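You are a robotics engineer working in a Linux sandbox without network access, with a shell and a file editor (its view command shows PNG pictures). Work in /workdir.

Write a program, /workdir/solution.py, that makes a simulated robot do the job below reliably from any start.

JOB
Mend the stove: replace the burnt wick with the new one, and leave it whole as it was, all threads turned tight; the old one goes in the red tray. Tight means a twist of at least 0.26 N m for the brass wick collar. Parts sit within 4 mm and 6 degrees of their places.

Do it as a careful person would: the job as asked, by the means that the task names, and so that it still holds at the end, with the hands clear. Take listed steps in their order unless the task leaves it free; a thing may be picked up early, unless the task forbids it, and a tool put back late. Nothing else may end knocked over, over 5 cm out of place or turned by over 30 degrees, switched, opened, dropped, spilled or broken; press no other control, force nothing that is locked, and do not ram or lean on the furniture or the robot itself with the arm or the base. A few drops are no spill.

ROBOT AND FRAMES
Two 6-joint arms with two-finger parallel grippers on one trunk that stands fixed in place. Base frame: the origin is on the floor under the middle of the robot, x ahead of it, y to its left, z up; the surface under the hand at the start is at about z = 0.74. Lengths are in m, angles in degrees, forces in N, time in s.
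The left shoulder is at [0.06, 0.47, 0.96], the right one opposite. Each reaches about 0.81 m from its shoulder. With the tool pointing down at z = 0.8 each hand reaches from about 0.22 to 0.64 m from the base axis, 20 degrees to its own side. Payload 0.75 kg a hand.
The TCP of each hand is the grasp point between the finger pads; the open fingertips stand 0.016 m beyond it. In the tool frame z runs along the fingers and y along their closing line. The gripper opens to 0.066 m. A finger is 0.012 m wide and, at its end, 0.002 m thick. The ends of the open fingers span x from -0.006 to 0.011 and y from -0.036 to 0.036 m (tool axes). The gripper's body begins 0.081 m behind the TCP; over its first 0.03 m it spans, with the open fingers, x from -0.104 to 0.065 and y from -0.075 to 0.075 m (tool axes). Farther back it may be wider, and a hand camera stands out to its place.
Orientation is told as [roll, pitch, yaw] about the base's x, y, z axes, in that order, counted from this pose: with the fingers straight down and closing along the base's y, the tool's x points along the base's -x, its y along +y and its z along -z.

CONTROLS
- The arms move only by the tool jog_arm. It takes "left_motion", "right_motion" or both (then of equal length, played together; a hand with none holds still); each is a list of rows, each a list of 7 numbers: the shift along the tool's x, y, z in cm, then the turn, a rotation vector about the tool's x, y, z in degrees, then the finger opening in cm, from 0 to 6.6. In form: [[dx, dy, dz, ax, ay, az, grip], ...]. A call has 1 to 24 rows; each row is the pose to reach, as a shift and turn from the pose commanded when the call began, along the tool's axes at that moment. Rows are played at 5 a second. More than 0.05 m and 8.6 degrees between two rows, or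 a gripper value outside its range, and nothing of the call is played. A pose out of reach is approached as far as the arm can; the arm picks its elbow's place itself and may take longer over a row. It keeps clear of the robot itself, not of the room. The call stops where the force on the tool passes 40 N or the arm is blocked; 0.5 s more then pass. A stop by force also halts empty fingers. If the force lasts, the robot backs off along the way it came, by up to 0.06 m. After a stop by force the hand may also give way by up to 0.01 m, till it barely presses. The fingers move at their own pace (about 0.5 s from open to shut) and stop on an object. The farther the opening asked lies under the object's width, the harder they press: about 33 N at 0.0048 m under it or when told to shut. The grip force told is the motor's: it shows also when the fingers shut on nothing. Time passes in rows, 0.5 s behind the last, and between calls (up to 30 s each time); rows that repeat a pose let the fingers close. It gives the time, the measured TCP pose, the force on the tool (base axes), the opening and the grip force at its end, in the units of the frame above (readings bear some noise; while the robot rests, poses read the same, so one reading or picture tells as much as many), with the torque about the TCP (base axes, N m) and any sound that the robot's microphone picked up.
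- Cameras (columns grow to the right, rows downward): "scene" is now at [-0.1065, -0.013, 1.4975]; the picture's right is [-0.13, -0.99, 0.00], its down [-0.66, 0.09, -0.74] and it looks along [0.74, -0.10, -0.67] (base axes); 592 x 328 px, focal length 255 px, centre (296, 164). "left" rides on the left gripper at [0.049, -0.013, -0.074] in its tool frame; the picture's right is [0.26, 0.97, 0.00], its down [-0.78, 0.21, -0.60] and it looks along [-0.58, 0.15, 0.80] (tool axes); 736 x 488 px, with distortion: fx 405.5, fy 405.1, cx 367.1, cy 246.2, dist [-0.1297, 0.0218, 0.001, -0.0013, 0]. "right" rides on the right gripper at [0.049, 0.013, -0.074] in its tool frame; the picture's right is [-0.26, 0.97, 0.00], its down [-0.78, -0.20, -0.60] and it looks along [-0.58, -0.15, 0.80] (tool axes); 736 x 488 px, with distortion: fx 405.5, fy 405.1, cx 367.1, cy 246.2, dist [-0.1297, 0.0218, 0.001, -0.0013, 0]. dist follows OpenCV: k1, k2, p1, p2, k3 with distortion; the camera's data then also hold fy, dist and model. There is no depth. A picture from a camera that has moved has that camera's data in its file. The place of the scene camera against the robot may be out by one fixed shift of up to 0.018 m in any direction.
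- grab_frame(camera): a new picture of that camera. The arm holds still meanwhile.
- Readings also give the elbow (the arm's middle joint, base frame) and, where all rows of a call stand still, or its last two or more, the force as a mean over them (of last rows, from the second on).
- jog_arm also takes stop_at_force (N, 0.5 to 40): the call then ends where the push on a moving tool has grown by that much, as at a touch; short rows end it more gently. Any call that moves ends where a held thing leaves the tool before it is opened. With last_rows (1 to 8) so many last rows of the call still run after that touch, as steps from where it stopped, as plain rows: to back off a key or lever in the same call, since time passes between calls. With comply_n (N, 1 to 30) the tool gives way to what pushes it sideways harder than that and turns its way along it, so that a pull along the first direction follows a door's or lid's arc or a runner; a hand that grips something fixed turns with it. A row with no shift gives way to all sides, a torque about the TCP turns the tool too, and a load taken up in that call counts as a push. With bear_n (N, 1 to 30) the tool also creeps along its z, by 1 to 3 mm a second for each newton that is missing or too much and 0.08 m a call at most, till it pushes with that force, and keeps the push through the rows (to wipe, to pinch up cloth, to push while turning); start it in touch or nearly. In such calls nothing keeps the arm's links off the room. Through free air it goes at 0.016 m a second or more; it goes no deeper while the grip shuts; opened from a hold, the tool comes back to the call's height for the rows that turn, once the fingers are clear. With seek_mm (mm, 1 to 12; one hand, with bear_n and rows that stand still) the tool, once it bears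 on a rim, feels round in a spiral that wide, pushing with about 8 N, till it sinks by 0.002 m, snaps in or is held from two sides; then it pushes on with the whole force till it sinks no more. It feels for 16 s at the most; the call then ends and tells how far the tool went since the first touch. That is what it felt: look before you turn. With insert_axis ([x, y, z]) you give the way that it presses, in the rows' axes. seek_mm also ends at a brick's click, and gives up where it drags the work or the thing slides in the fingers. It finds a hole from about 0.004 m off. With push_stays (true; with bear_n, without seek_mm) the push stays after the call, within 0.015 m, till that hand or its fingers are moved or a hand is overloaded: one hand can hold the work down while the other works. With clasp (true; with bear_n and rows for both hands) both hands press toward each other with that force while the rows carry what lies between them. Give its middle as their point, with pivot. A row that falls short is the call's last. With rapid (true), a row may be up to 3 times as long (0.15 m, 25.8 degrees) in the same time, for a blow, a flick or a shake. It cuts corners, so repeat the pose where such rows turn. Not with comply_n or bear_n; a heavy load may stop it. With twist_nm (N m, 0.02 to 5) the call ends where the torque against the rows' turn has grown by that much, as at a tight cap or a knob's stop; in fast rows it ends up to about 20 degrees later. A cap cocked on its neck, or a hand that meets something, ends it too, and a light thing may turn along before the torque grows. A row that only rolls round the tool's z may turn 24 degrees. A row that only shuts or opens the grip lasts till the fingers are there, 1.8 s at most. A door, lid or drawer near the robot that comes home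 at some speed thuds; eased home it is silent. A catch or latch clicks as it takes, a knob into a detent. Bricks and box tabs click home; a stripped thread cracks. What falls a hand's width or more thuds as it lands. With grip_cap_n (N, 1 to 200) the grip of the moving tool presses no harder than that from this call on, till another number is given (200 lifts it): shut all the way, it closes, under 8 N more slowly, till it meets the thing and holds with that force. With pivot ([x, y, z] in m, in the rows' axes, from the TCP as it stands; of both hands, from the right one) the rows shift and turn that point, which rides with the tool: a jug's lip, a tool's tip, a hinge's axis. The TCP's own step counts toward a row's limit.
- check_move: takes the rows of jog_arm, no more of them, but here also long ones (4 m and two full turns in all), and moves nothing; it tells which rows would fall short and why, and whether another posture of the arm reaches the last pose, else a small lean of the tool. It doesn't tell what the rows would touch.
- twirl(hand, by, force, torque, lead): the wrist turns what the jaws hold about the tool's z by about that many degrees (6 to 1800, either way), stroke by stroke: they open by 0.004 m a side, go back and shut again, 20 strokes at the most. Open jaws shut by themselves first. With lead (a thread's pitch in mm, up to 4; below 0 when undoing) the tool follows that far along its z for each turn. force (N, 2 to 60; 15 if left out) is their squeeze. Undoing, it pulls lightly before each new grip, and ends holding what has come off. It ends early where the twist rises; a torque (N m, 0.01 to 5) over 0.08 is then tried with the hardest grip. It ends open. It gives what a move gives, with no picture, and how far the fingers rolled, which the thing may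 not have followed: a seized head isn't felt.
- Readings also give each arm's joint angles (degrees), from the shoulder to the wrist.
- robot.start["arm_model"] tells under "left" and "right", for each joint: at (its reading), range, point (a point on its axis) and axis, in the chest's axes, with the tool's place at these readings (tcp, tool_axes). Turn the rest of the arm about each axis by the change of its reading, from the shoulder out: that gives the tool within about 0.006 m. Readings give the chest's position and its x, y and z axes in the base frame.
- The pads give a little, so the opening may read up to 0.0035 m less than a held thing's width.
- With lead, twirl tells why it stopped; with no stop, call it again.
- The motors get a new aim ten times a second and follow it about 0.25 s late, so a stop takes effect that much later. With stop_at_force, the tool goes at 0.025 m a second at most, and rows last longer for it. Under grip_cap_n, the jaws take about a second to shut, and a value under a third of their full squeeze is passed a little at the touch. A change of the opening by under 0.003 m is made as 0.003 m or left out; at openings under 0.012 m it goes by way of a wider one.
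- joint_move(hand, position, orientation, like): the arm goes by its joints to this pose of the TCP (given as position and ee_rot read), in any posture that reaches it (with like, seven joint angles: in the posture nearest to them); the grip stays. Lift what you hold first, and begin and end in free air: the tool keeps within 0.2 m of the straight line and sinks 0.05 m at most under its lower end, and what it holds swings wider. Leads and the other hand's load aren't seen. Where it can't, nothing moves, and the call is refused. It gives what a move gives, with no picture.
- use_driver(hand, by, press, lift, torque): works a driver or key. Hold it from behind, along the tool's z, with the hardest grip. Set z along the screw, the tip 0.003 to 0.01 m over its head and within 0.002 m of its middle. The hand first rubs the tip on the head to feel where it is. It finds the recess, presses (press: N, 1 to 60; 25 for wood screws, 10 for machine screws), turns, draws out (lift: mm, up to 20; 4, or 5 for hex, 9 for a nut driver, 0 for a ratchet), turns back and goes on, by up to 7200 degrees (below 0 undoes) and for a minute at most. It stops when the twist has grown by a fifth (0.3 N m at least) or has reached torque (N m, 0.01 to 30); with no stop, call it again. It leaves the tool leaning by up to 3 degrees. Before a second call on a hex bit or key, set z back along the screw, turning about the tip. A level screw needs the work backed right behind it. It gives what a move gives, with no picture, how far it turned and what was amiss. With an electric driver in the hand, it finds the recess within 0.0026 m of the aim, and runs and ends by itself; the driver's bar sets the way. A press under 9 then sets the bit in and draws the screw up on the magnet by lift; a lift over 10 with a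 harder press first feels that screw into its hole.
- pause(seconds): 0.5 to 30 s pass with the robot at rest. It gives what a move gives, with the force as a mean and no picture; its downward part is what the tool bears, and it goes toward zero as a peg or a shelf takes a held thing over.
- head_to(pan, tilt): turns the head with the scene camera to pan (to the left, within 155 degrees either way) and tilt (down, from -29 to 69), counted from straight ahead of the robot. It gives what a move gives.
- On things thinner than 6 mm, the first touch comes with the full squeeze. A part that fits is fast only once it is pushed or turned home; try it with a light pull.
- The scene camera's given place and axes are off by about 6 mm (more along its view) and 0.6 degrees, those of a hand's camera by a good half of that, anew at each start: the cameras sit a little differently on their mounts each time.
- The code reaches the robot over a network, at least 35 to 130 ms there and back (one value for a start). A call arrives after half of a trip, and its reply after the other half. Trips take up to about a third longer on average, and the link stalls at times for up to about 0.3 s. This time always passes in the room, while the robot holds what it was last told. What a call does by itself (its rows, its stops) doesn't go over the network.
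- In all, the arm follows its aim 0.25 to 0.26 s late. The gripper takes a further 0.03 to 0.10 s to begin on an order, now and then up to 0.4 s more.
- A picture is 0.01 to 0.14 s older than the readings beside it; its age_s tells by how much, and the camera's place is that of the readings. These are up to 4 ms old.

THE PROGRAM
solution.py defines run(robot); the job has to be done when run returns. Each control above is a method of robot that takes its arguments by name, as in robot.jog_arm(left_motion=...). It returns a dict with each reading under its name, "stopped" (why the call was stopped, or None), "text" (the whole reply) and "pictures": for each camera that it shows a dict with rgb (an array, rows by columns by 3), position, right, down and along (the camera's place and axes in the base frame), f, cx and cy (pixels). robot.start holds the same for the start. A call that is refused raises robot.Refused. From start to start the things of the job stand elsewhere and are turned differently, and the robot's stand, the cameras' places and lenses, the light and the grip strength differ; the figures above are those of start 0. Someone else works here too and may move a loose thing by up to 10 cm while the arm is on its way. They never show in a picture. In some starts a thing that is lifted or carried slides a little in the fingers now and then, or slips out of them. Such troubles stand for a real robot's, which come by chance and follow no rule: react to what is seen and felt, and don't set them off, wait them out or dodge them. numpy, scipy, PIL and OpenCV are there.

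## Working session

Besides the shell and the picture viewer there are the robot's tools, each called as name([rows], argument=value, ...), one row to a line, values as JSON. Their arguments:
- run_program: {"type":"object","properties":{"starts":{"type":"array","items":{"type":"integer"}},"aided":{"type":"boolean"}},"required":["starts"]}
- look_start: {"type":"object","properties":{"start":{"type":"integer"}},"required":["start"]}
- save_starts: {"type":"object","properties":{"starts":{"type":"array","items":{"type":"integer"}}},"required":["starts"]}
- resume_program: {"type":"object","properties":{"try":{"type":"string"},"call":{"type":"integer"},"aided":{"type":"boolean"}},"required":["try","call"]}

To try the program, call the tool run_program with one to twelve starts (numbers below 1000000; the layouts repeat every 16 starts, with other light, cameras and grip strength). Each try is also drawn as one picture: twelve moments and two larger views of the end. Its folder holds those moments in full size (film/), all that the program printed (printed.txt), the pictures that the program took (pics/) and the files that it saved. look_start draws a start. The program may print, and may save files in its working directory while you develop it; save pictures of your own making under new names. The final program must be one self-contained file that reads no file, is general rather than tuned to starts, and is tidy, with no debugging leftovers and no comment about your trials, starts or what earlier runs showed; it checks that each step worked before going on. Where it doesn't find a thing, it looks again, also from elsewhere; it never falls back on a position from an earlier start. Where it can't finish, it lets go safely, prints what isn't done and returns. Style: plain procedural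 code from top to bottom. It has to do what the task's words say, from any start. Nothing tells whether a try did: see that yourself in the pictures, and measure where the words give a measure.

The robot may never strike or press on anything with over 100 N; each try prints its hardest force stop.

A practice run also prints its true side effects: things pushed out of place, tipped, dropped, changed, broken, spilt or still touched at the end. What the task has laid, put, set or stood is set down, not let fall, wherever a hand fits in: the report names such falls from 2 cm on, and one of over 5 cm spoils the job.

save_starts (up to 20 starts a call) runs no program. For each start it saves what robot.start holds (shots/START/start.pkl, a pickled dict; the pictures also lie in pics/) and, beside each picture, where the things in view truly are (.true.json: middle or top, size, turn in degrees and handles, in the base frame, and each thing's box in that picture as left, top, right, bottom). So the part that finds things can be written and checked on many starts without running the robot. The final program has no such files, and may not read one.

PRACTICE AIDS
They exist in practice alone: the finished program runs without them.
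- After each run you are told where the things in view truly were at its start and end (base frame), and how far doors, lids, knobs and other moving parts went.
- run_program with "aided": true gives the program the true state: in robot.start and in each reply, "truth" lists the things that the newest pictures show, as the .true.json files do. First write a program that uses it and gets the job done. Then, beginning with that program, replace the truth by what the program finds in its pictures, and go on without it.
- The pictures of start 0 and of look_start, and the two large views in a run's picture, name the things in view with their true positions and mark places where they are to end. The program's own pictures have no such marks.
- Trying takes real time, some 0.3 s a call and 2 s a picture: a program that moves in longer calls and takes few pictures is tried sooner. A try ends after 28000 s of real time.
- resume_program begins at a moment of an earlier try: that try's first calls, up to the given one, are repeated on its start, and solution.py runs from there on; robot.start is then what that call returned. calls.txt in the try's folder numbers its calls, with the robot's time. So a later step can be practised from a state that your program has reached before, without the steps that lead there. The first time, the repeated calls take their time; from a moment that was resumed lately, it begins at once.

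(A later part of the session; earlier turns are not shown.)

```bash
cd /workdir; cat src/70_carry.py src/80_job.py
```

```text
# ---------------------------------------------------------------- carrying

PRESS = 0.004       # how far the command goes on beyond a touch


def confirm(view, part):
    """Measures a part and what it rests on; what is not there is noted as lost."""
    base_seen = part.on is None or observe_standing(view, root(part)) is not False
    room = 0.008 if part.on is None else 0.005 if part.on is world.tray else 0.0015
    turns = (3, 3, 4) if part.fallen else (1.8, 1.8, 3 if part.period else 0)
    if not observe(view, part, (room, room, 0.004 if part.fallen else 0.002), turns, least=FAINT):
        if not base_seen:
            lose(root(part), fallen=False)
        lose(part, fallen=part.fallen or part.on is not None)
        raise Trouble(f'the {part.name} is not where it should be')


def check_base(view, base):
    """Looks past the held part at where it is to go."""
    bottom = root(base)
    if not still_standing(view, bottom, 0.008 if base is world.tray else 0.003):
        lose(bottom, fallen=False)
        for result in search(view, base, base.frame[:3, 3], 0.12)[:1] if base is world.tray else []:
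            note_found(base, result['frame'])
        raise Trouble(f'the {bottom.name} is not where it was')


def measure_turn(arm, part):
    """Finds from a distance, where handles and knobs show, how a part and the tank under it are turned."""
    view = look_at(arm, middle_of(part), 0.27, lean=15)
    for thing in (part, part.on) if part.on else (part,):
        frame = best_yaw(view, thing.solids, thing.frame, part.period) if thing is part else thing.frame
        result = locate(view, thing.solids, frame, freedoms(frame, 0.002, (0.7, 0.7, 3)), surroundings([thing]))
        if result['share'] > SEEN:
            thing.frame = spun(thing.frame, bearing((inv(thing.frame) @ result['frame'])[:, 0]))


def take(arm, part, hold):
    """Shuts the fingers on the part that lies between them."""
    set_fingers(arm, 0, 200 if hold.wall else part.squeeze)
    if abs(arm.gap - hold.width) > 0.0015 + 0.08 * hold.width:
        set_fingers(arm, hold.opening)
        move(arm, backed(tool_at(arm, arm.aim), STANDOFF))
        raise Trouble(f'the fingers did not close on the {part.name} as they should')
    arm.held, arm.hold, arm.grip = part, hold, inv(part.frame) @ tool(arm)


def come_in(arm, goal):
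    """Lines the open hand up with goal, and moves it in along its fingers."""
    move(arm, backed(goal, STANDOFF - 0.01))
    settle(arm, 0.002)
    stopped = move(arm, goal)
    if not stopped:
        settle(arm, 0.0012, gains=[0.8])
    if stopped or (inv(goal) @ tool(arm))[2, 3] < -0.006:
        move(arm, backed(goal, STANDOFF))
        raise Trouble(f'the {arm.name} hand met something on its way in')
    settle(arm, 0.0012, gains=(0.5, 0.35, 0.25, 0.25, 0.25))


def lift_off(arm):
    """Lifts the held part straight off what it rests on; lets go of it there if it sticks."""
    part, base = arm.held, arm.held.on
    arm.origin = tool_at(arm, arm.aim) @ inv(arm.grip)
    part.on = None
    stops = [hover(arm, arm.origin, arm.grip, share * headroom(part, arm.origin)) for share in (0.55, 1)]
    for step in (0.007, 0.003):
        if stops[-1] is not None and not move(arm, *stops, step=step):
            if stops[-1][2, 3] - tool(arm)[2, 3] > 0.02:
                break
            return settle(arm, 0.004)
    move(arm, arm.origin @ arm.grip)
    let_go(arm)
    part.on = base
    back_out(arm)
    raise Trouble(f'the {part.name} does not come up')


def pick_up(arm, part, hold, grip):
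    calibrate(arm)
    if hold is part.foot:
        calibrate(other_arm(arm))
    go_to_rest(other_arm(arm))
    arm.opening = hold.opening
    travel(arm, backed(part.frame @ grip, STANDOFF))
    confirm(look(arm), part)
    come_in(arm, part.frame @ grip)
    take(arm, part, hold)
    lift_off(arm)


def wiggle(arm, centre, radius):
    """Circles the pressing hand, so that a part that has caught on a rim finds its way in."""
    circle = [pose(radius * min(1, k / 4) * toward(45 * k)) @ centre for k in range(1, 14)]
    move(arm, *circle, centre)


def lower(arm, goal, entry):
    """Lowers the held part to goal, minding the fit that begins `entry` above it; tells whether it may be let go."""
    target = goal @ arm.grip
    move(arm, raised(target, entry + 0.006))
    settle(arm, 0.0008 if entry else 0.002)
    for level in [entry - 0.009] * (entry > 0.015) + [0]:
        for count, radius in enumerate((0.004, 0.006, 0.008, None)):
            move(arm, raised(target, level - PRESS), step=0.004)
            height = tool(arm)[2, 3] - target[2, 3]
            if height < level + (0.003 if entry else 0.018) or (count and height < entry - 0.004):
                break
            if radius is None or not entry:
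                return False
            wiggle(arm, raised(target, height - PRESS), radius)
    if entry:
        move(arm, raised(target, height))
    return True


def let_go(arm):
    """Takes the push off the held part and opens the fingers."""
    arm.held = None
    arm.trim, arm.aim = np.zeros(6), arm.angles.copy()
    press(arm, 0)
    set_fingers(arm, arm.hold.opening)


def back_out(arm):
    """Draws the open hand back along its fingers, and inward where its reach ends."""
    for inward in (0, 0.005, 0.012):
        goal = backed(pose(-inward * toward(heading_to(arm, tool(arm)[:3, 3]))) @ tool(arm), STANDOFF)
        if reachable(arm, goal):
            break
    move(arm, goal)


def set_down(arm, base, goal):
    """Carries the held part to goal on base (None: the table), sets it there and looks at how it sits."""
    part, fitted = arm.held, base is arm.held.guide
    for distance in (0.06, 0) if base is world.tray else (0,):
        above = hover(arm, goal, arm.grip, headroom(part, goal))
        travel(arm, backed(above, distance) if distance and reachable(arm, backed(above, distance)) else above)
        view = look(arm)
        observe_held(view, arm)
        if base:
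            offset = inv(base.frame) @ goal
            check_base(view, base)
            goal = base.frame @ offset
    if not lower(arm, goal, part.entry * fitted):
        move(arm, above)
        if base:
            put_aside(arm)
        raise Trouble(f'the {part.name} did not go down into its place')
    let_go(arm)
    part.frame, part.on, part.fallen = goal, base, tilt_of(goal) > 4
    back_out(arm)
    before = world.tank.frame
    confirm(look(arm), part)
    if fitted and part.top.out:
        # The wide parts hide the tank and have some play, which must not add up from one to the next.
        drift = (world.tank.frame - before)[:3, 3]
        shift_pile(world.tank, pose(-unit(drift) * min(norm(drift), 0.001)) @ world.tank.frame)
    if part.period > 90 and not part.fallen:
        measure_turn(arm, part)


def set_on_first(arm, stops):
    """Sets the held part on the first of these things or patches of table that its grip allows."""
    for stop in stops:
        goal = placement(arm, arm.held, stop, arm.grip, 0.002 if stop.solids else SPARE)
        if goal is not None:
            set_down(arm, stop if stop.solids else None, goal)
            return True
    return False


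def put_aside(arm):
    """Sets the held part on the nearest free patch of table, or else back where it was taken from."""
    part = arm.held
    spots = islice(free_spots(part.radius, [arm], middle_of(part)[:2]), 12)
    if arm.hold is part.foot or not set_on_first(arm, spots):
        set_down(arm, None, arm.origin)


def hand_over(giver):
    """Turns a part over: it is held out by its foot, and the other hand takes it by its top."""
    part, taker = giver.held, other_arm(giver)
    plan = plan_hand_over(giver, part, giver.grip)
    if plan is None:
        raise Trouble(f'the {part.name} cannot be handed over with this grip')
    frame, grip = plan
    travel(giver, frame @ giver.grip)
    settle(giver, 0.003)
    taker.opening = part.top.opening
    try:
        travel(taker, backed(part.frame @ grip, 2.5 * STANDOFF))
        for distance, room in ((2.5 * STANDOFF, 0.007), (STANDOFF, 0.003)):
            move(taker, backed(part.frame @ grip, distance))
            if not observe_held(look(taker), giver, room):
                raise Trouble(f'the {part.name} does not show in the {giver.name} hand')
        come_in(taker, part.frame @ grip)
        take(taker, part, part.top)
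    except Trouble:
        go_to_rest(taker)
        raise
    let_go(giver)
    back_out(giver)
    go_to_rest(giver)
    taker.origin = giver.origin


def carry_on(part, base):
    """Does the next thing that it takes to get a part onto base."""
    arm = holder(part)
    if arm and part.on:
        let_go(arm)
        back_out(arm)
    elif arm and not root(base).known:
        put_aside(arm)
    elif arm and arm.hold is part.foot:
        hand_over(arm)
    elif arm:
        if not set_on_first(arm, chain([base], stopovers(part, base))):
            put_aside(arm)
    elif not world.tank.known:
        find(world.tank)
    elif not root(part).known:
        find(root(part))
    elif not root(base).known:
        find(root(base))
    elif part is world.collar and is_seated(part):
        unscrew_collar(world.worker)
    else:
        arm, hold, grip = plan_pick(part, base)
        pick_up(arm, part, hold, grip)


def in_place(part, base):
    """Whether the part sits as it should on base, or stands on the table if there is none."""
    if holder(part) or not root(part).known:
        return False
    if base is None:
        return part.on is None and not part.fallen
    if base is part.guide:
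        return part.on is base and is_seated(part)
    x, y, z = apply(inv(base.frame), middle_of(part))
    return base.known and max(abs(x), abs(y)) < 0.04 and z < base.floor + part.height / 2 + 0.006


def try_to_bring(part, base, steps):
    """Works at getting a part onto base (None: the table) from wherever it is; tells whether it got there."""
    failures = 0
    for _ in range(steps):
        if in_place(part, base):
            break
        try:
            if failures >= 3 and holder(part) and not part.on:
                failures = 0
                put_aside(holder(part))
            else:
                carry_on(part, base or choose_park(part))
        except Trouble as trouble:
            print(f'Trying again: {trouble}.')
            failures += 1
    if not in_place(part, base):
        return False
    world.parks.pop(part, None)
    if base is part.guide:
        centre_on_guide(part)
    return True


def bring(part, base=None):
    if not try_to_bring(part, base, 30):
        raise GiveUp(f'the {part.name} could not be brought to its place')


def fit_over(part, under):
    """Fits a part over another; where it does not go in, or has shifted the other, that one is seen to first."""
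    for _ in range(4):
        if try_to_bring(part, part.guide, 9) and not is_missing(look(world.worker), under):
            return
        bring(part)
        lose(under, fallen=True)
        bring(under, under.guide)
    raise GiveUp(f'the {part.name} could not be fitted')
# ---------------------------------------------------------------- the collar

WRIST_END = 160     # degrees that the wrist turns either way in a stroke
TIGHT = 0.26        # N m that the collar needs
TWIST = 0.36        # N m that it is given


def collar_height():
    """How far the collar stands above the place where its thread is home."""
    return world.collar.frame[2, 3] - world.table - world.collar.seat


def over_collar(yaw):
    collar = world.collar
    return hand_pose(apply(collar.frame, (0, 0, collar.top.height - collar.seat)), yaw)


def measure_collar(arm):
    """Measures the tank and the collar each on its own, as the collar has some play on its thread."""
    view, tank, collar = look(arm), world.tank, world.collar
    observe_standing(view, tank)
    collar.on = None
    tank_seen = observe_standing(view, tank, 0.002)
    collar.on = tank
    if not observe(view, collar, 0.002, (2, 2, 0)):
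        lose(collar if tank_seen else tank, fallen=bool(tank_seen))
        raise Trouble('the collar is not where it was')
    centre_on_guide(collar)


def grip_collar(arm, wrist):
    """Takes the collar anew, with the wrist's axis on its own and the wrist turned anticlockwise by so much."""
    collar = world.collar
    if arm.held:
        let_go(arm)
    else:
        collar.on, collar.fallen = world.tank, False
        centre_on_guide(collar)
        heading = heading_to(arm, collar.frame[:3, 3])
        go_to_rest(other_arm(arm))
        arm.opening = collar.top.opening
        travel(arm, backed(over_collar(heading), STANDOFF))
        measure_collar(arm)
        come_in(arm, over_collar(heading))
    roll(arm, wrist - arm.side * arm.aim[5])
    measure_collar(arm)
    move(arm, over_collar(bearing(-tool_at(arm, arm.aim)[:3, 0])))
    settle(arm, 0.001)
    take(arm, collar, collar.top)


def collar_is_free(arm):
    """Pulls lightly on the held collar; it stays up only if it comes without the tank."""
    start, collar, tank = tool(arm), world.collar, world.tank
    move(arm, raised(start, 0.018), step=0.004)
    collar.on, standing = None, tank.frame
    observe(look(arm), tank, (0.002, 0.002, 0.004), (0.5, 0.5, 0))
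    free = tool(arm)[2, 3] - start[2, 3] - max(tank.frame[2, 3] - standing[2, 3], 0) > 0.0065
    shift_pile(tank, standing)
    collar.on = tank
    if not free:
        move(arm, start, step=0.004)
    return free


def unscrew_collar(arm):
    """Turns the collar off its thread and lifts it; the hand presses at first so that the tank stays put."""
    for stroke in range(9):
        grip_collar(arm, -WRIST_END)
        last_turn = collar_height() > THREAD - 0.001 or stroke > 2
        if stroke == 0:
            press(arm, 10)
            roll(arm, 18, step=3)
            if abs(arm.torque[2]) > 0.4:
                raise GiveUp('the collar does not come loose')
            press(arm, 0)
        roll(arm, WRIST_END - arm.side * arm.aim[5], step=15)
        if last_turn and collar_is_free(arm):
            return lift_off(arm)
    raise GiveUp('the collar does not come off its thread')


def run_collar_down(arm):
    """Turns the collar down its thread till it meets its seat; gives the torque that friction alone showed."""
    friction = []
    for _ in range(8):
        grip_collar(arm, WRIST_END)
        height = collar_height()
        press(arm, 5)
        if not roll(arm, -2 * WRIST_END, step=14 if height > 0.0035 else 7, twist_nm=0.15):
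            friction.append(arm.torque[2])
        elif height < 0.0035:
            return np.median(friction) if friction else 0.12
    raise Trouble('the collar does not run down its thread')


def tighten_collar(arm, friction):
    """Tightens the collar in small steps, pressing so that the tank stays put; grips anew where it slips."""
    best = 0
    for count, wrist in enumerate((20, 55, 5, 40, -10)):
        grip_collar(arm, wrist)
        press(arm, 12)
        twists = [0]
        while len(twists) < 14 and twists[-1] > max(twists) - 0.12 and best < TWIST:
            roll(arm, -2)
            twists.append(arm.torque[2] - friction)
            best = max(best, min(twists[-2:]))
        roll(arm, 2)
        if best >= TWIST - 0.015 * count:
            break
    let_go(arm)
    back_out(arm)
    measure_collar(arm)
    if best < TIGHT + 0.03 or collar_height() > 0.0025:
        raise Trouble(f'the collar is not tight (it took {best:.2f} N m)')


def screw_collar_on(arm):
    for _ in range(5):
        try:
            fit_over(world.collar, world.new_wick)
            return tighten_collar(arm, run_collar_down(arm))
        except Trouble as trouble:
            print(f'Trying again: {trouble}.')
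    raise GiveUp('the collar could not be turned tight')


# ---------------------------------------------------------------- the job

def get_ready():
    """Finds the things, and calibrates the arm that is nearer to the stove."""
    survey()
    rough = world.tank.frame[:3, 3].copy()
    world.worker = nearest_arm(world.tank)
    world.far_edge = rough[0] + 0.17
    calibrate(world.worker)
    world.head_error = np.r_[(world.tank.frame[:3, 3] - rough)[:2], 0]
    for thing in (world.tray, world.new_wick):
        shift_pile(thing, pose(world.head_error) @ thing.frame)
    for part in [world.spreader, world.collar] + world.covers[1:]:
        choose_park(part)


def mend_stove(to_do):
    """Does the job, striking each stage off the list as it is done."""
    w = world
    get_ready()
    for part in reversed([w.collar] + w.covers):
        bring(part)
    to_do.pop(0)
    bring(w.old_wick, w.tray)
    to_do.pop(0)
    bring(w.new_wick, w.tank)
    to_do.pop(0)
    screw_collar_on(w.worker)
    to_do.pop(0)
    bring(w.spreader, w.tank)
    for under, part in zip(w.covers, w.covers[1:]):
        fit_over(part, under)
    to_do.pop(0)


def stand_back(arm):
    """Leaves what the hand holds on the table, or on its thread, and gets the hand clear."""
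    try:
        if arm.held and arm.held.on is None:
            put_aside(arm)
    except (Trouble, GiveUp) as trouble:
        print(f'While putting a part aside: {trouble}.')
    try:
        if arm.held and arm.held.on is None:
            move(arm, raised(tool(arm), world.table - extent(arm.held, arm.held.frame)[3]), stop_at_force=10)
        if arm.held:
            let_go(arm)
            back_out(arm)
        go_to_rest(arm)
    except (Trouble, GiveUp) as trouble:
        print(f'While standing back: {trouble}.')


def run(robot):
    vars(world).update(robot=robot, table=0.74, near_edge=0.22, far_edge=0.76, head_error=np.zeros(3),
                       parks={}, knocks=0)
    world.arms = {hand: new_arm(robot.start, hand) for hand in ('left', 'right')}
    describe_things()
    to_do = ['taking the stove apart', 'putting the burnt wick in the red tray', 'fitting the new wick',
             'screwing the collar tight', 'putting the stove together']
    try:
        mend_stove(to_do)
    except (Trouble, GiveUp) as trouble:
        print(f'Stopped: {trouble}.')
    for arm in sorted(world.arms.values(), key=lambda arm: arm.held is None):
        stand_back(arm)
    print('Not done: ' + ', '.join(to_do) + '.' if to_do else 'The stove is mended.')
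```

```bash
cd /workdir; cat dev/dbg2.py; cat dev/x4.py; cat dev/mk.sh; cat dev/cut.sh; cat dev/lib.py; ls runs | tail -30
```

```text
# ================= dev hooks
import pickle, time, os, traceback
np.set_printoptions(precision=4,suppress=True,linewidth=200)
def P(*a): open('dbg.txt','a').write(' '.join(str(x) for x in a)+'\n')
DBG=Record(n=0,calls=0,t=0,truth={},depth=0,t0=time.time(),last=None)
TN={'tank':'paraffin stove tank','red tray':'red tray','burnt wick':'burnt wick','new wick':'new wick','wick collar':'collar','flame spreader':'spreader','burner cone':'cone','chimney':'chimney','top plate':'top plate','pan rest':'pan rest'}
def fmt(T): return f"{(T[:3,3]*1000).round(1)} {turn_of(T).round(1)}"
class Spy:
    def __init__(s,r): s.r=r;s.start=r.start;s.Refused=r.Refused
    def __getattr__(s,k):
        def f(**kw):
            r=getattr(s.r,k)(**kw);DBG.calls+=1;DBG.last=r
            if 'time_s' in r: DBG.t=r['time_s']
            if k=='grab_frame': DBG.truth={x['name']:x for x in r.get('truth') or []}
            ex={a:b for a,b in r.items() if not a.startswith(('left_','right_','chest','head pan','time_s','text','pictures','truth','stopped','taken','stops so')) and 'joints allow' not in a}
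            if r.get('stopped') or ex: P('  #',DBG.calls,k,'stopped:',r.get('stopped'),ex);r['stopped']=r.get('stopped') and r['stopped'][:20]
            return r
        return f
def snap(): return pickle.dumps({k:v for k,v in vars(world).items() if k!='robot'})
def save_state(tag):
    os.makedirs('s',exist_ok=True);open(f's/{DBG.calls:03d}_{tag.replace(" ","_")}.pkl','wb').write(snap())
class _U(pickle.Unpickler):
    def find_class(s,m,n): return Record if n=='Record' else super().find_class(m,n)
def load_state(robot,path):
    vars(world).update(_U(open(path,'rb')).load());world.robot=Spy(robot);DBG.calls=int(os.path.basename(path)[:3])
import sys,types
_m=sys.modules.setdefault('recmod',types.ModuleType('recmod'));_m.Record=Record;Record.__module__='recmod'
def keepview(v,name):
    DBG.n+=1;v['id']=DBG.n;os.makedirs('v',exist_ok=True)
    pickle.dump(dict(pic=dict(rgb=v['rgb'].astype('uint8'),f=v['focal'][0],fy=v['focal'][1],cx=v['centre'][0],cy=v['centre'][1],dist=v['dist']),pose=v['pose'],cover=v['cover'],hand=name,truth=DBG.truth,call=DBG.calls,world=snap()),open(f'v/{DBG.n:03d}.pkl','wb'))
    P('  '*DBG.depth+f'look {DBG.n} {name} call {DBG.calls}');return v
_look=look;_lfh=look_from_head
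def look(arm): return keepview(_look(arm),arm.name)
def look_from_head(p,t): return keepview(_lfh(p,t),'scene')
def truth_of(th):
    for n,x in DBG.truth.items():
        if TN.get(th.name,'?') in n and 'centre' in x and 'goal' not in n:
            return f"truth d={((middle_of(th)-x['centre'])*1000).round(0)} tilt {x.get('tilt')} yaw {x.get('yaw')}"
    return ''
def armstat(arm):
    s,t=gap_between(tool_at(arm,arm.aim),tool(arm))
    return f"p={(tool(arm)[:3,3]*1000).round(1)} err={(s*1000).round(1)} {norm(t):.1f}deg F={DBG.last and DBG.last.get(arm.name+'_force')} Tz={arm.torque[2]} gap={arm.gap*1000:.1f}"
def short(a): return getattr(a,'name','hold') if isinstance(a,Record) else (str(round(float(a),4)) if isinstance(a,(int,float,np.floating)) else '.')
def hook(name,after=None,enter=True,state=False):
    fn=globals()[name]
    def w(*a,**k):
        head=f"{name}({','.join(short(x) for x in a)}{','+str(k) if k else ''})";c0=DBG.calls
        if state: save_state(name+'_'+'_'.join(short(x) for x in a))
        if enter: P('  '*DBG.depth+head,f'[call {DBG.calls} t {DBG.t:.0f} real {time.time()-DBG.t0:.0f}]')
        DBG.depth+=enter
        try: r=fn(*a,**k)
        except (Trouble,GiveUp) as e:
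            if not getattr(e,'seen',0): P('  '*DBG.depth+'!!',head,e);e.seen=1
            raise
        finally: DBG.depth-=enter
        if after: P('  '*DBG.depth+head,'->',after(r,c0,*a))
        return r
    globals()[name]=w
_locate=locate
def locate(*a,**k):
    r=_locate(*a,**k);DBG.fit=(r,a[2]);return r
def fitstat(th):
    r,f=DBG.fit;c=(0,0,th.height/2)
    return f"sh {r['share']:.2f} n {r['count']:.0f} moved {((apply(r['frame'],c)-apply(f,c))*1000).round(1)} {turn_of(r['frame']@inv(f)).round(1)} at {(th.frame[:3,3]*1000).round(1)} tilt {tilt_of(th.frame):.1f} yaw {bearing(th.frame[:,0])-90:.1f} {truth_of(th)}"
hook('observe',lambda r,c,v,th,*a:f"{r} "+(fitstat(th) if r is not None else ''),False)
hook('observe_held',lambda r,c,v,arm,*a:f'{r} at {(arm.held.frame[:3,3]*1000).round(1)} tilt {tilt_of(arm.held.frame):.1f} last '+fitstat(arm.held),False)
hook('measure_turn',lambda r,c,arm,part:f"yaw {bearing(part.frame[:,0])-90:.1f} tank {bearing(world.tank.frame[:,0])-90:.1f} truth {ty('chimney')} {ty('tank')}",False)
hook('look_again',lambda r,c,arm,th,*a:[f"sh {x['share']:.2f} first {x['first']:.2f} n {x['count']:.0f} {(apply(x['frame'],(0,0,th.height/2))*1000).round()} tilt {tilt_of(x['frame']):.0f}" for x in r[:3]]+[truth_of(th)],False)
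hook('note_found',lambda r,c,th,*a:f'fallen {th.fallen} on {th.on and th.on.name} {truth_of(th)}',False)
hook('sight_stove',lambda r,c,*a:fitstat(world.tank),False)
hook('search',lambda r,c,v,th,*a:[f"sh {x['share']:.2f} li {x['likeness']:.2f} n {x['count']:.0f} {(x['frame'][:3,3]*1000).round()} tilt {tilt_of(x['frame']):.0f} yaw {bearing(x['frame'][:,0]):.0f}" for x in r[:3]],False)
hook('solve_calibration',lambda r,c,arm,*a:f"miss {r[1]:.2f} off {r[0][0].round(2)} shift {(r[0][1]*1000).round(1)} stove {fmt(r[0][2])} mount {fmt(inv(arm.mount)@r[0][3])}",False)
hook('calibrate_mount',lambda r,c,arm:fmt(arm.mount),False)
hook('plan_pick',lambda r,c,part,*a:f"{r[0].name} {'foot' if r[1] is part.foot else 'top'} lean {min(tilt_of(r[2]),180-tilt_of(r[2])):.0f} world lean {180-tilt_of(part.frame@r[2]):.0f} q {posture(r[0],part.frame@r[2]).round()} cpu {time.process_time():.0f}",False)
for _n in('move','travel','settle','roll','set_fingers','press'): hook(_n,lambda r,c,arm,*a:f"{r or ''} calls {DBG.calls-c} {armstat(arm)} q6={arm.angles[5]:.1f}",False)
for _n in('pick_up','set_down','lift_off','wiggle','let_go','put_aside','find','grip_collar','survey','hand_over','come_in'): hook(_n)
for _n in('lower','collar_is_free','inspect'): hook(_n,lambda r,*a:r)
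hook('collar_height',lambda r,*a:round(r*1000,2),False)
for _n in('try_to_bring','unscrew_collar','run_collar_down','tighten_collar'): hook(_n,state=True)
hook('is_missing',lambda r,c,v,th:f'{r} '+fitstat(th),False)
_ip=in_place
def in_place(part,base):
    r=_ip(part,base)
    if r or (base and part.on is base and part.known): P('  in_place',part.name,base and base.name,r,base and fmt(inv(place_on(part,base))@part.frame))
    return r
_run=run
def run(robot):
    try: _run(Spy(robot))
    except Exception: P(traceback.format_exc());raise
    P('END calls',DBG.calls,'t',DBG.t,'real',round(time.time()-DBG.t0),'cpu',round(time.process_time()))
def load_view_state(robot,path):
    import io
    d=pickle.load(open(path,'rb'));vars(world).update(_U(io.BytesIO(d['world'])).load());world.robot=Spy(robot);DBG.calls=d['call'];DBG.n=int(os.path.basename(path)[:3])
    for a in world.arms.values():
        if a.name+'_position' in robot.start: take_reading(a,robot.start)
def ty(n):
    return next((f"{x.get('yaw')}/{x['centre']}" for k,x in DBG.truth.items() if n in k and 'centre' in x),None)
START=int(os.getcwd().split('start')[-1]) if 'start' in os.getcwd() else -1

# ---- forced drops (dev only)
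_rng=np.random.default_rng(START)
_plan=DROPS.get(START) if 'DROPS' in globals() else None
if _plan is None: _plan={int(k):int(_rng.integers(6,46)) for k in _rng.choice(14,NDROP if 'NDROP' in globals() else 4,replace=False)}
_ORDER=['pan rest','top plate','chimney','burner cone','flame spreader','wick collar','burnt wick','new wick','wick collar','flame spreader','burner cone','chimney','top plate','pan rest']
DBG.rows=None;DBG.stage=0
_lo=lift_off
def lift_off(arm):
    n=arm.held.name
    if DBG.stage<14 and n==_ORDER[DBG.stage]:
        DBG.rows=_plan.get(DBG.stage);DBG.stage+=1
    _lo(arm)
_lw=lower
def lower(*a):
    DBG.rows=None;return _lw(*a)
_ga=Spy.__getattr__
def _g2(s,k):
    f=_ga(s,k)
    if k!='jog_arm': return f
    def g(**kw):
        key=next(x for x in kw if x.endswith('_motion'));arm=world.arms[key[:-7]];rows=kw[key]
        if DBG.rows is None or not arm.held: return f(**kw)
        if DBG.rows>=len(rows):
            DBG.rows-=len(rows);return f(**kw)
        k=DBG.rows;DBG.rows=None
        tail=[rows[min(k+i,len(rows)-1)][:6]+[arm.hold.opening] for i in range(2)]
        tail+=[tail[-1]]
        f(**{key:(rows[:k]+tail)[-99:]}) if k+3<=24 else (f(**{key:rows[:k]}),f(**{key:[[0]*6+[arm.hold.opening]]*3}))
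        r=f(**{key:[[0]*6+[0]]*4});r['stopped']='forced drop'
        P('  DROP',arm.held.name,'at',(arm.held.frame[:3,3]*1000).round(),'tcp',r[arm.name+'_position']);print('DROP',arm.held.name,DBG.stage)
        return r
    return g
Spy.__getattr__=_g2
#!/bin/bash
cd /workdir; cat src/*.py dev/dbg2.py "$@" > solution.py
#!/bin/bash
# usage: cut.sh run from-pattern to-pattern
awk -v a="$2" -v b="$3" 'index($0,a){f=1} f&&b!=""&&index($0,b)&&!index($0,a){exit} f' /workdir/runs/$1/dbg.txt | sed -e 's/  */ /g' -e 's/\[ /[/g' -e 's/left,//' -e 's/,\.//g' -e 's/ real [0-9]*//' | cut -c1-${4:-190}
import glob,pickle,time,sys,json
for _f in sorted(glob.glob('/workdir/src/[1-8]*.py')): exec(compile(open(_f).read(),_f,'exec'))
np.set_printoptions(precision=4,suppress=True,linewidth=170)
def overlay(view,solids,frame=np.eye(4),others=(),img=None,scale=1,col=(255,0,255),gamma=0.7,gap=4):
    if img is None: img=cv2.resize((255*(view['rgb']/255)**gamma).astype('uint8'),None,fx=scale,fy=scale,interpolation=cv2.INTER_CUBIC)
    if solids:
        pts,n,st=visible_edges(view,*seen_from(view,frame,solids,list(others)),gap)
        for u in project(view,pts): cv2.circle(img,tuple(np.round(((u+0.5)*scale-0.5)*16).astype(int)),12,col,-1,cv2.LINE_AA,4)
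    return img
def sheet(imgs,out='/workdir/pics/m.png',cols=2):
    h=max(i.shape[0] for i in imgs);w=max(i.shape[1] for i in imgs);rows=(len(imgs)+cols-1)//cols
    W=np.zeros((h*rows,w*cols,3),'uint8')
    for k,i in enumerate(imgs): W[(k//cols)*h:(k//cols)*h+i.shape[0],(k%cols)*w:(k%cols)*w+i.shape[1]]=i
    cv2.imwrite(out,W[...,::-1])
def fmt(T): return f"{(T[:3,3]*1000).round(1)} {turn_of(T).round(1)}"
import io,types
class _U(pickle.Unpickler):
    def find_class(s,m,n): return Record if n=='Record' else super().find_class(m,n)
def load_view(run,n,remodel=True):
    d=pickle.load(open(f'/workdir/runs/{run}/v/{n:03d}.pkl','rb'))
    describe_things();fresh={t.name:t for t in world.things}
    vars(world).update(_U(io.BytesIO(d['world'])).load())
    if remodel:
        for t in world.things:
            for k in('solids','points','period','top','foot'):
                if hasattr(fresh[t.name],k) and (k in('solids','points','period') or not hasattr(t,k)): setattr(t,k,getattr(fresh[t.name],k))
        for a in world.arms.values():
            if hasattr(a,'chain'): a.links=a.chain
    v=prepare(d['pic']);v.update(pose=d['pose'],cover=d['cover'],truth=d['truth'],hand=d['hand'],call=d['call']);return v
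023_start4
023_start5
023_start6
023_start7
023_start8
023_start9
024_start16
024_start17
024_start18
024_start19
024_start20
024_start21
024_start22
024_start23
024_start24
024_start25
024_start26
024_start27
025_start28
025_start29
025_start30
025_start31
025_start32
025_start33
025_start34
025_start35
025_start36
025_start37
025_start38
025_start39
```

```bash
cd /workdir; for s in 33 36; do echo == $s; cat runs/025_start$s/printed.txt | cut -c1-220 | tail -30; tail -60 runs/025_start$s/dbg.txt | cut -c1-220; done
```

```text
== 33
DROP wick collar 6
Trying again: the wick collar slipped out of the fingers.
DROP new wick 8
Trying again: the new wick slipped out of the fingers.
Stopped: the new wick cannot be brought to its place from where it is.
Not done: fitting the new wick, screwing the collar tight, putting the stove together.
    move(left,.) ->  calls 1 p=[353.5 -41.4 819.5] err=[-4.8  1.9  2.1] 0.7deg F=[-3.1, 5.0, -0.4] Tz=0.0 gap=57.6 q6=-2.0
    look 38 left call 198
    observe(.,red tray,.,.,.) -> True sh 0.67 n 104 moved [-0.  -0.1 -1.6] [ 0.   0.3 -1.5] at [361.9 -47.7 738. ] tilt 0.3 yaw -51.4 truth d=[ 4. -3. -2.] tilt 0 yaw -51.0
    observe(.,burnt wick,.,.,{'least': 0.27}) -> True sh 0.79 n 70 moved [-0.   0.  -0.1] [ 0.3  0.3 -0. ] at [361.8 -47.6 741.9] tilt 0.7 yaw -127.7 truth d=[-1.  2. -2.] tilt 0 yaw -127.0
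  in_place burnt wick red tray True [-0.   0.2 -0.1] [  0.3   0.3 -76.2]
  in_place burnt wick red tray True [-0.   0.2 -0.1] [  0.3   0.3 -76.2]
try_to_bring(new wick,tank,30.0) [call 198 t 428 real 636]
  plan_pick(new wick,tank) -> left top lean 20 world lean 20 q [40. 59. 50. -1. 52. -2.] cpu 44
  pick_up(left,new wick,hold,.) [call 198 t 428 real 636]
    travel(left,.) ->  calls 1 p=[531.2  68.4 824.6] err=[-2.3 -2.2  4.4] 0.8deg F=[3.8, -3.2, -1.1] Tz=-0.02 gap=57.6 q6=-1.9
    look 39 left call 200
    observe(.,new wick,.,.,{'least': 0.27}) -> True sh 0.73 n 94 moved [-6.   0.6 -2.7] [-0.3 -0.2  0. ] at [536.4  63.6 738.9] tilt 0.4 yaw -90.0 truth d=[-1.  2. -1.] tilt 0 yaw 105.0
    come_in(left,.) [call 200 t 432 real 641]
      move(left,.) ->  calls 1 p=[529.1  67.4 814.9] err=[-1.  -1.8  6.9] 1.1deg F=[2.9, -1.8, 0.0] Tz=-0.03 gap=57.6 q6=-1.5
      settle(left,0.002) ->  calls 3 p=[530.7  70.2 808.1] err=[0.7 1.  0.1] 0.2deg F=[-0.2, 1.0, 0.1] Tz=0.03 gap=57.6 q6=-1.4
      move(left,.) ->  calls 1 p=[537.9  63.5 778.2] err=[-0.6  1.5  0.2] 0.2deg F=[-2.0, 0.8, -0.6] Tz=0.03 gap=57.6 q6=-1.6
      settle(left,0.0012,{'gains': [0.8]}) ->  calls 1 p=[536.9  61.8 777.2] err=[-1.6 -0.2 -0.8] 0.3deg F=[-3.9, 4.2, 0.0] Tz=-0.01 gap=57.6 q6=-1.5
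      settle(left,0.0012,{'gains': (0.5, 0.35, 0.25, 0.25, 0.25)}) ->  calls 2 p=[538.7  61.4 779.3] err=[ 0.2 -0.6  1.3] 0.3deg F=[-2.9, 3.1, 0.5] Tz=-0.05 gap=57.6 q6=-1.7
    set_fingers(left,0.0,20.0) ->  calls 1 p=[539.4  61.1 779.5] err=[ 1.  -0.9  1.5] 0.5deg F=[1.7, -1.2, -0.3] Tz=-0.03 gap=38.2 q6=-1.7
    lift_off(left) [call 209 t 449 real 657]
      move(left,.,.,{'step': 0.007}) ->  calls 1 p=[537.4  62.9 795.7] err=[-1.1  0.9 -4.6] 0.5deg F=[-1.1, 0.4, -0.5] Tz=0.0 gap=38.2 q6=-1.3
      settle(left,0.004) ->  calls 0 p=[537.4  62.9 795.7] err=[-1.1  0.9 -4.6] 0.5deg F=[-1.1, 0.4, -0.5] Tz=0.0 gap=38.2 q6=-1.3
  set_down(left,tank,.) [call 210 t 451 real 660]
  DROP new wick at [534.  66. 755.] tcp [0.5574, 0.1988, 0.915]
    !! travel(left,.) the new wick slipped out of the fingers
  find(new wick) [call 213 t 458 real 667]
    inspect(new wick,.,0.16,0.32) [call 213 t 458 real 667]
      travel(left,.) ->  calls 1 p=[ 415.9  235.3 1025.7] err=[-0.4  1.3  4.5] 0.7deg F=[1.2, -0.8, -0.1] Tz=0.01 gap=65.9 q6=2.9
      look 40 left call 215
      observe(.,tank,.,.,.) -> True sh 0.68 n 225 moved [-0.4 -0.9 -0.7] [ 0.1 -0.   0.2] at [550.9 250.6 738.8] tilt 0.1 yaw -90.1 truth d=[ 12.  -0. -29.] tilt 0 yaw -90.0
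      search(.,new wick,.,0.16) -> ['sh 0.58 li 0.78 n 27 [551. 160. 770.] tilt 82 yaw -111', 'sh 0.46 li 0.81 n 24 [532. 170. 801.] tilt 82 yaw -115', 'sh 0.48 li 0.71 n 29 [550. 111. 773.] tilt 91 yaw -168']
      travel(left,.) ->  calls 1 p=[510.3 237.8 911.4] err=[-1.1  1.9  2.8] 0.3deg F=[2.8, -1.4, 0.3] Tz=0.03 gap=65.9 q6=-58.6
      look 41 left call 217
      look_again(left,new wick,.) -> ['truth d=[-8.  3. 11.] tilt 95 yaw -157.0']
    inspect(new wick,.,0.16,0.32) -> False
    travel(left,.) ->  calls 1 p=[ 360.1  503.  1053.3] err=[0.1 3.1 3. ] 0.6deg F=[1.5, -0.7, 0.2] Tz=-0.02 gap=65.9 q6=-8.9
    look 42 scene call 220
    search(.,new wick,.,0.75) -> ['sh 0.62 li 0.75 n 21 [557. 157. 763.] tilt 95 yaw 96', 'sh 0.47 li 0.74 n 18 [563. 103. 763.] tilt 95 yaw -82', 'sh 0.47 li 0.72 n 20 [575. 130. 763.] tilt 96 yaw 1']
    inspect(new wick,.,0.06,0.28) [call 220 t 482 real 702]
      travel(left,.) ->  calls 1 p=[441.8 193.4 918.3] err=[-3.   2.5  3.2] 0.4deg F=[-0.8, 1.5, -1.0] Tz=0.03 gap=65.9 q6=1.7
      look 43 left call 222
      observe(.,tank,.,.,.) -> True sh 0.55 n 176 moved [-1.   0.4  0.3] [0.2 0.1 0.3] at [550.3 251.9 739.8] tilt 0.2 yaw -89.9 truth d=[ 11.   1. -28.] tilt 0 yaw -90.0
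      search(.,new wick,.,0.06) -> ['sh 0.47 li 0.73 n 39 [541. 167. 783.] tilt 84 yaw -139', 'sh 0.52 li 0.64 n 28 [534. 172. 792.] tilt 96 yaw 149', 'sh 0.40 li 0.73 n 34 [552. 106. 765.] tilt 96 yaw -101']
      travel(left,.) ->  calls 1 p=[498.8 245.7 923.7] err=[-1.   2.6  2.9] 0.3deg F=[-1.2, 0.2, 0.2] Tz=0.01 gap=65.9 q6=-59.0
      look 44 left call 224
      look_again(left,new wick,.) -> ['truth d=[-20.  10.  23.] tilt 95 yaw -157.0']
    inspect(new wick,.,0.06,0.28) -> False
    inspect(new wick,.,0.06,0.28) [call 224 t 502 real 730]
      travel(left,.) ->  calls 1 p=[452.5 147.1 918.6] err=[-0.1  2.4  3.6] 0.6deg F=[1.6, -1.5, 0.3] Tz=0.02 gap=65.9 q6=1.2
      look 45 left call 226
      observe(.,tank,.,.,.) -> True sh 0.56 n 200 moved [-0.9 -0.1  0.7] [-0.   0.2  0.6] at [550.3 251.3 740.3] tilt 0.2 yaw -89.7 truth d=[ 11.   0. -27.] tilt 0 yaw -90.0
      search(.,new wick,.,0.06) -> ['sh 0.52 li 0.68 n 34 [558. 163. 763.] tilt 94 yaw 88']
      travel(left,.) ->  calls 1 p=[519.8 240.7 900.4] err=[0.9 2.2 3.3] 0.6deg F=[1.1, -0.6, -0.2] Tz=0.03 gap=65.9 q6=-58.7
      look 46 left call 228
      look_again(left,new wick,.) -> ['sh 0.72 first 0.52 n 26 [558. 137. 763.] tilt 96', 'truth d=[ 1.  6. -0.] tilt 95 yaw -157.0']
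      note_found(new wick,.) -> fallen True on None truth d=[-0.  2.  1.] tilt 95 yaw -157.0
    inspect(new wick,.,0.06,0.28) -> True
  !! plan_pick(new wick,tank) the new wick cannot be brought to its place from where it is
travel(left,.) ->  calls 1 p=[ 360.1  502.7 1054.7] err=[0.1 2.8 4.4] 0.8deg F=[1.8, 0.6, 1.4] Tz=0.03 gap=65.9 q6=-8.8
END calls 229 t 515.3 real 742 cpu 71
== 36
DROP chimney 3
Trying again: the chimney slipped out of the fingers.
DROP flame spreader 5
Trying again: the flame spreader slipped out of the fingers.
DROP wick collar 6
Trying again: the wick collar slipped out of the fingers.
DROP pan rest 14
Trying again: the pan rest slipped out of the fingers.
Trying again: the pan rest is not where it should be.
Stopped: the pan rest is nowhere to be found.
Not done: putting the stove together.
      search(.,pan rest,.,0.16) -> []
    inspect(pan rest,.,0.16,0.34) -> False
    inspect(pan rest,.,0.16,0.34) [call 557 t 1227 real 1747]
      travel(left,.) ->  calls 1 p=[453.6 587.2 951.1] err=[ 0.3 -0.4 -1. ] 0.4deg F=[0.1, 0.1, -0.5] Tz=0.0 gap=65.6 q6=9.2
      look 110 left call 559
      observe(.,tank,.,.,.) -> None 
      search(.,pan rest,.,0.16) -> []
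    inspect(pan rest,.,0.16,0.34) -> False
    inspect(pan rest,.,0.16,0.34) [call 559 t 1233 real 1752]
      travel(left,.) ->  calls 1 p=[ 361.2  499.9 1049.2] err=[ 1.3  0.  -0.7] 0.3deg F=[0.5, -0.1, -1.0] Tz=-0.03 gap=65.6 q6=-3.0
      travel(right,.) ->  calls 1 p=[ 435.9 -138.5  949.1] err=[-0.1  0.3 -0.4] 0.0deg F=[1.3, 1.1, 0.1] Tz=0.03 gap=66.0 q6=4.3
      look 111 right call 562
      observe(.,tank,.,.,.) -> None 
      search(.,pan rest,.,0.16) -> []
    inspect(pan rest,.,0.16,0.34) -> False
    inspect(pan rest,.,0.16,0.34) [call 562 t 1241 real 1762]
      travel(right,.) ->  calls 1 p=[ 360.3 -500.5 1052.8] err=[ 0.4 -0.4  2.9] 0.3deg F=[0.3, -0.4, -0.1] Tz=0.04 gap=66.0 q6=-5.4
      travel(left,.) ->  calls 1 p=[250.8 559.3 951.3] err=[ 1.9 -1.3 -0.9] 0.6deg F=[-1.9, -0.7, -1.4] Tz=0.0 gap=65.6 q6=13.3
      look 112 left call 565
      observe(.,tank,.,.,.) -> None 
      search(.,pan rest,.,0.16) -> []
    inspect(pan rest,.,0.16,0.34) -> False
    inspect(pan rest,.,0.16,0.34) [call 565 t 1249 real 1771]
      travel(left,.) ->  calls 1 p=[ 359.4  500.1 1051. ] err=[-0.5  0.2  1.1] 0.7deg F=[-1.7, 0.1, -0.8] Tz=0.06 gap=65.6 q6=-2.8
      travel(right,.) ->  calls 1 p=[ 226.7 -176.1  949.3] err=[-1.4  0.3 -0.1] 0.2deg F=[0.3, 0.8, -0.9] Tz=0.05 gap=66.0 q6=5.5
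      look 113 right call 568
      observe(.,tank,.,.,.) -> True sh 0.63 n 92 moved [-4.3  5.6  0.4] [ 0.1  0.1 -0.5] at [540.8 303.3 741. ] tilt 0.1 yaw -94.3 truth d=[  8.   2. -27.] tilt 0 yaw -94.0
      search(.,pan rest,.,0.16) -> []
    inspect(pan rest,.,0.16,0.34) -> False
    inspect(pan rest,.,0.16,0.34) [call 568 t 1256 real 1780]
      travel(right,.) ->  calls 1 p=[ 359.9 -501.  1050.5] err=[-0.  -0.9  0.6] 0.3deg F=[1.4, 0.0, 0.1] Tz=0.03 gap=66.0 q6=-5.5
      travel(left,.) ->  calls 1 p=[483.6 747.2 953. ] err=[ 1.4 -0.7  0.8] 0.7deg F=[-1.6, -1.4, -0.6] Tz=0.0 gap=65.6 q6=8.2
      look 114 left call 571
      observe(.,tank,.,.,.) -> None 
      search(.,pan rest,.,0.16) -> []
    inspect(pan rest,.,0.16,0.34) -> False
    inspect(pan rest,.,0.16,0.34) [call 571 t 1265 real 1790]
      travel(left,.) ->  calls 1 p=[ 360.5  500.2 1053.4] err=[0.6 0.3 3.5] 0.9deg F=[1.2, -0.7, 1.2] Tz=0.03 gap=65.6 q6=-3.2
      travel(right,.) ->  calls 1 p=[ 425.1 -288.8  948.4] err=[-0.8 -0.5 -1. ] 0.2deg F=[2.3, 0.9, 0.6] Tz=-0.03 gap=66.0 q6=5.3
      look 115 right call 574
      observe(.,tank,.,.,.) -> None 
      search(.,pan rest,.,0.16) -> []
    inspect(pan rest,.,0.16,0.34) -> False
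    inspect(pan rest,.,0.16,0.34) [call 574 t 1273 real 1798]
      travel(right,.) ->  calls 1 p=[ 360.4 -502.  1051.5] err=[ 0.5 -1.9  1.6] 0.3deg F=[2.3, 0.1, 1.0] Tz=0.05 gap=66.0 q6=-5.4
      travel(left,.) ->  calls 1 p=[292.1 725.  950. ] err=[ 1.6 -1.3 -2.2] 0.6deg F=[-0.2, -1.0, 0.0] Tz=0.01 gap=65.6 q6=9.6
      look 116 left call 577
      observe(.,tank,.,.,.) -> None 
      search(.,pan rest,.,0.16) -> []
    inspect(pan rest,.,0.16,0.34) -> False
    inspect(pan rest,.,0.16,0.34) [call 577 t 1280 real 1806]
      travel(left,.) ->  calls 1 p=[ 360.9  501.  1052.2] err=[1.  1.1 2.3] 0.7deg F=[1.3, -0.3, 1.4] Tz=-0.02 gap=65.6 q6=-2.9
      travel(right,.) ->  calls 1 p=[ 203.  -323.   951.1] err=[-1.   0.3  1.7] 0.3deg F=[-1.2, 0.1, 0.9] Tz=0.01 gap=66.0 q6=9.2
      look 117 right call 580
      observe(.,tank,.,.,.) -> None 
      search(.,pan rest,.,0.16) -> []
    inspect(pan rest,.,0.16,0.34) -> False
    !! find(pan rest) the pan rest is nowhere to be found
travel(right,.) ->  calls 1 p=[ 359.9 -499.7 1050.7] err=[-0.   0.4  0.8] 0.2deg F=[1.2, 0.7, -0.7] Tz=-0.03 gap=66.0 q6=-5.5
END calls 581 t 1292.3 real 1817 cpu 171
```

```bash
cd /workdir; awk '/DROP pan rest/{f=1} f' runs/025_start36/dbg.txt | grep -v -e '^ *move' -e '^ *settle' -e '^ *travel' | sed -e 's/  */ /g' | cut -c1-260 | head -60; cat dev/t59.py
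```

```text
 DROP pan rest at [582. 538. 760.] tcp [0.528, 0.3164, 0.9643]
 !! travel(left,.) the pan rest slipped out of the fingers
 find(pan rest) [call 498 t 1074 real 1519]
 inspect(pan rest,.,0.16,0.32) [call 498 t 1074 real 1519]
 look 91 left call 500
 observe(.,tank,.,.,.) -> True sh 0.66 n 257 moved [ 1.5 0.2 -0.9] [-0.1 -0.3 -0.1] at [546.2 295.9 739.6] tilt 0.3 yaw -93.9 truth d=[ 13. -5. -28.] tilt 0 yaw -94.0
 search(.,pan rest,.,0.16) -> ['sh 0.78 li 0.67 n 98 [662. 379. 924.] tilt 91 yaw 11', 'sh 0.69 li 0.53 n 18 [555. 297. 879.] tilt 70 yaw 143', 'sh 0.64 li 0.55 n 24 [535. 298. 893.] tilt 59 yaw -129']
 look 92 left call 502
 look_again(left,pan rest,.) -> ['sh 0.50 first 0.53 n 18 [549. 301. 911.] tilt 7', 'truth d=[121. 66. 11.] tilt 0 yaw -94.0']
 note_found(pan rest,.) -> fallen True on None truth d=[ 5. 2. -2.] tilt 0 yaw -94.0
 inspect(pan rest,.,0.16,0.32) -> True
 plan_pick(pan rest,top plate) -> left top lean 0 world lean 7 q [ 16. 33. 68. 4. 83. -29.] cpu 127
 pick_up(left,pan rest,hold,.) [call 502 t 1088 real 1538]
 look 93 left call 504
 observe(.,pan rest,.,.,{'least': 0.27}) -> True sh 0.39 n 42 moved [0.3 0.2 1.4] [1.2 0.4 0.2] at [547.2 300.8 898.1] tilt 7.6 yaw -93.9 truth d=[ 5. 2. -1.] tilt 0 yaw -94.0
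 come_in(left,.) [call 504 t 1092 real 1543]
 set_fingers(left,0.0,200.0) -> calls 1 p=[530.4 321.2 926.7] err=[-1.1 -1.8 1.5] 0.4deg F=[-4.8, 0.8, 0.1] Tz=-0.07 gap=8.4 q6=-28.3
 lift_off(left) [call 512 t 1107 real 1560]
 set_down(left,top plate,.) [call 514 t 1112 real 1569]
 look 94 left call 516
 observe_held(.,left) -> True at [546.3 291.1 932.8] tilt 4.1 last sh 0.85 n 117 moved [-0.2 -2.7 1.2] [-3. -2.5 -0.2] at [546.3 291.1 932.8] tilt 4.1 yaw -94.1 truth d=[ 1. -3. 1.] tilt 4 yaw -95.0
 observe(.,tank,.,.,.) -> True sh 0.43 n 54 moved [1.3 1.7 0.4] [-0.3 0.1 -0.9] at [545.9 297.3 741. ] tilt 0.3 yaw -94.7 truth d=[ 13. -4. -27.] tilt 0 yaw -94.0
 lower(left,.,0.013) [call 516 t 1114 real 1574]
 wiggle(left,.,0.004) [call 521 t 1125 real 1589]
 lower(left,.,0.013) -> True
 let_go(left) [call 524 t 1133 real 1615]
 press(left,0.0) -> calls 1 p=[526.3 317.9 926.3] err=[-0.2 0.1 -0.2] 0.1deg F=[-2.6, 0.9, -2.6] Tz=0.0 gap=7.6 q6=-24.7
 set_fingers(left,3.0) -> calls 1 p=[526.5 317.8 926.6] err=[-0. 0. 0.1] 0.0deg F=[-2.8, 0.9, -2.3] Tz=-0.02 gap=29.6 q6=-24.7
 look 95 left call 528
 observe(.,tank,.,.,.) -> True sh 0.44 n 139 moved [0.4 2. 0.4] [-0. -0.2 -0.1] at [545.2 297.7 740.9] tilt 0.2 yaw -93.9 truth d=[ 12. -3. -27.] tilt 0 yaw -94.0
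 observe(.,pan rest,.,.,{'least': 0.27}) -> False sh 0.23 n 29 moved [ 0.3 -0.7 0.6] [0. 0.8 0.1] at [544.7 297.7 899.9] tilt 0.2 yaw -93.9 truth d=[-0. -1. 1.] tilt 0 yaw -94.0
 !! set_down(left,top plate,.) the pan rest is not where it should be
 find(pan rest) [call 528 t 1138 real 1624]
 inspect(pan rest,.,0.16,0.32) [call 528 t 1138 real 1624]
 look 96 left call 530
 observe(.,tank,.,.,.) -> True sh 0.65 n 259 moved [ 1.7 -1.3 -0.8] [-0.4 -0.3 0.4] at [547. 296.2 739.8] tilt 0.5 yaw -93.5 truth d=[ 14. -5. -28.] tilt 0 yaw -94.0
 search(.,pan rest,.,0.16) -> ['sh 0.76 li 0.64 n 94 [657. 378. 922.] tilt 91 yaw 11', 'sh 0.86 li 0.51 n 61 [631. 178. 855.] tilt 51 yaw -35', 'sh 0.64 li 0.51 n 25 [535. 298. 894.] tilt 62 yaw 126']
 look 97 left call 532
 look_again(left,pan rest,.) -> ['truth d=[114. 65. 9.] tilt 0 yaw -94.0']
 inspect(pan rest,.,0.16,0.32) -> False
 look 98 scene call 535
 search(.,pan rest,.,0.75) -> []
 look 99 scene call 537
 search(.,pan rest,.,0.75) -> []
 inspect(pan rest,.,0.16,0.34) [call 537 t 1160 real 1653]
 look 100 left call 539
 observe(.,tank,.,.,.) -> True sh 0.63 n 320 moved [ 0.9 -1.4 -0.5] [-0.4 -0.1 0.4] at [546.2 296.1 740.1] tilt 0.4 yaw -93.5 truth d=[ 13. -5. -27.] tilt 0 yaw -94.0
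 search(.,pan rest,.,0.16) -> ['sh 0.70 li 0.53 n 43 [541. 296. 886.] tilt 84 yaw -65', 'sh 0.61 li 0.48 n 27 [555. 298. 882.] tilt 96 yaw 75', 'sh 0.45 li 0.54 n 18 [585. 299. 871.] tilt 69 yaw 22']
 look 101 left call 541
 look_again(left,pan rest,.) -> ['truth d=[ 10. -4. -26.] tilt 0 yaw -94.0']
 inspect(pan rest,.,0.16,0.34) -> False
 inspect(pan rest,.,0.16,0.34) [call 541 t 1175 real 1676]
 look 102 left call 543
 observe(.,tank,.,.,.) -> True sh 0.49 n 129 moved [ 0.6 -1.5 -0. ] [-0.3 -0.1 0.9] at [545.8 296.1 740.5] tilt 0.3 yaw -93.0 truth d=[ 13. -5. -27.] tilt 0 yaw -94.0
 search(.,pan rest,.,0.16) -> ['sh 0.59 li 0.52 n 152 [557. 453. 975.] tilt 153 yaw -7', 'sh 0.49 li 0.48 n 50 [629. 398. 822.] tilt 75 yaw -5']
 look 103 left call 545
 look_again(left,pan rest,.) -> ['truth d=[ 6. 154. 50.] tilt 0 yaw -94.0']
 inspect(pan rest,.,0.16,0.34) -> False
 inspect(pan rest,.,0.16,0.34) [call 545 t 1190 real 1694]
 look 104 left call 547
# sheet from several runs: RUN:N ...
exec(open('/workdir/dev/lib.py').read())
ims=[]
for a in sys.argv[2:]:
    run,n=a.split(':');v=load_view(run,int(n))
    print(a,{k.split()[-1]:(x['centre'],x.get('tilt')) for k,x in v['truth'].items() if 'centre' in x and sys.argv[1] in k})
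    ims.append(cv2.resize(overlay(v,[]),(600,398)))
sheet(ims,cols=2 if len(ims)<5 else 3)
```

```bash
cd /workdir; export OMP_NUM_THREADS=1 OPENBLAS_NUM_THREADS=1; python dev/t59.py rest 025_start36:91 025_start36:92 025_start36:93 025_start36:95 025_start36:96 025_start36:100
```

```text
025_start36:91 {'rest': ([0.544, 0.299, 0.913], 0)}
025_start36:92 {'rest': ([0.544, 0.299, 0.913], 0)}
025_start36:93 {'rest': ([0.544, 0.299, 0.913], 0)}
025_start36:95 {'rest': ([0.545, 0.299, 0.913], 0)}
025_start36:96 {'rest': ([0.545, 0.299, 0.913], 0)}
025_start36:100 {'rest': ([0.545, 0.299, 0.913], 0)}
```

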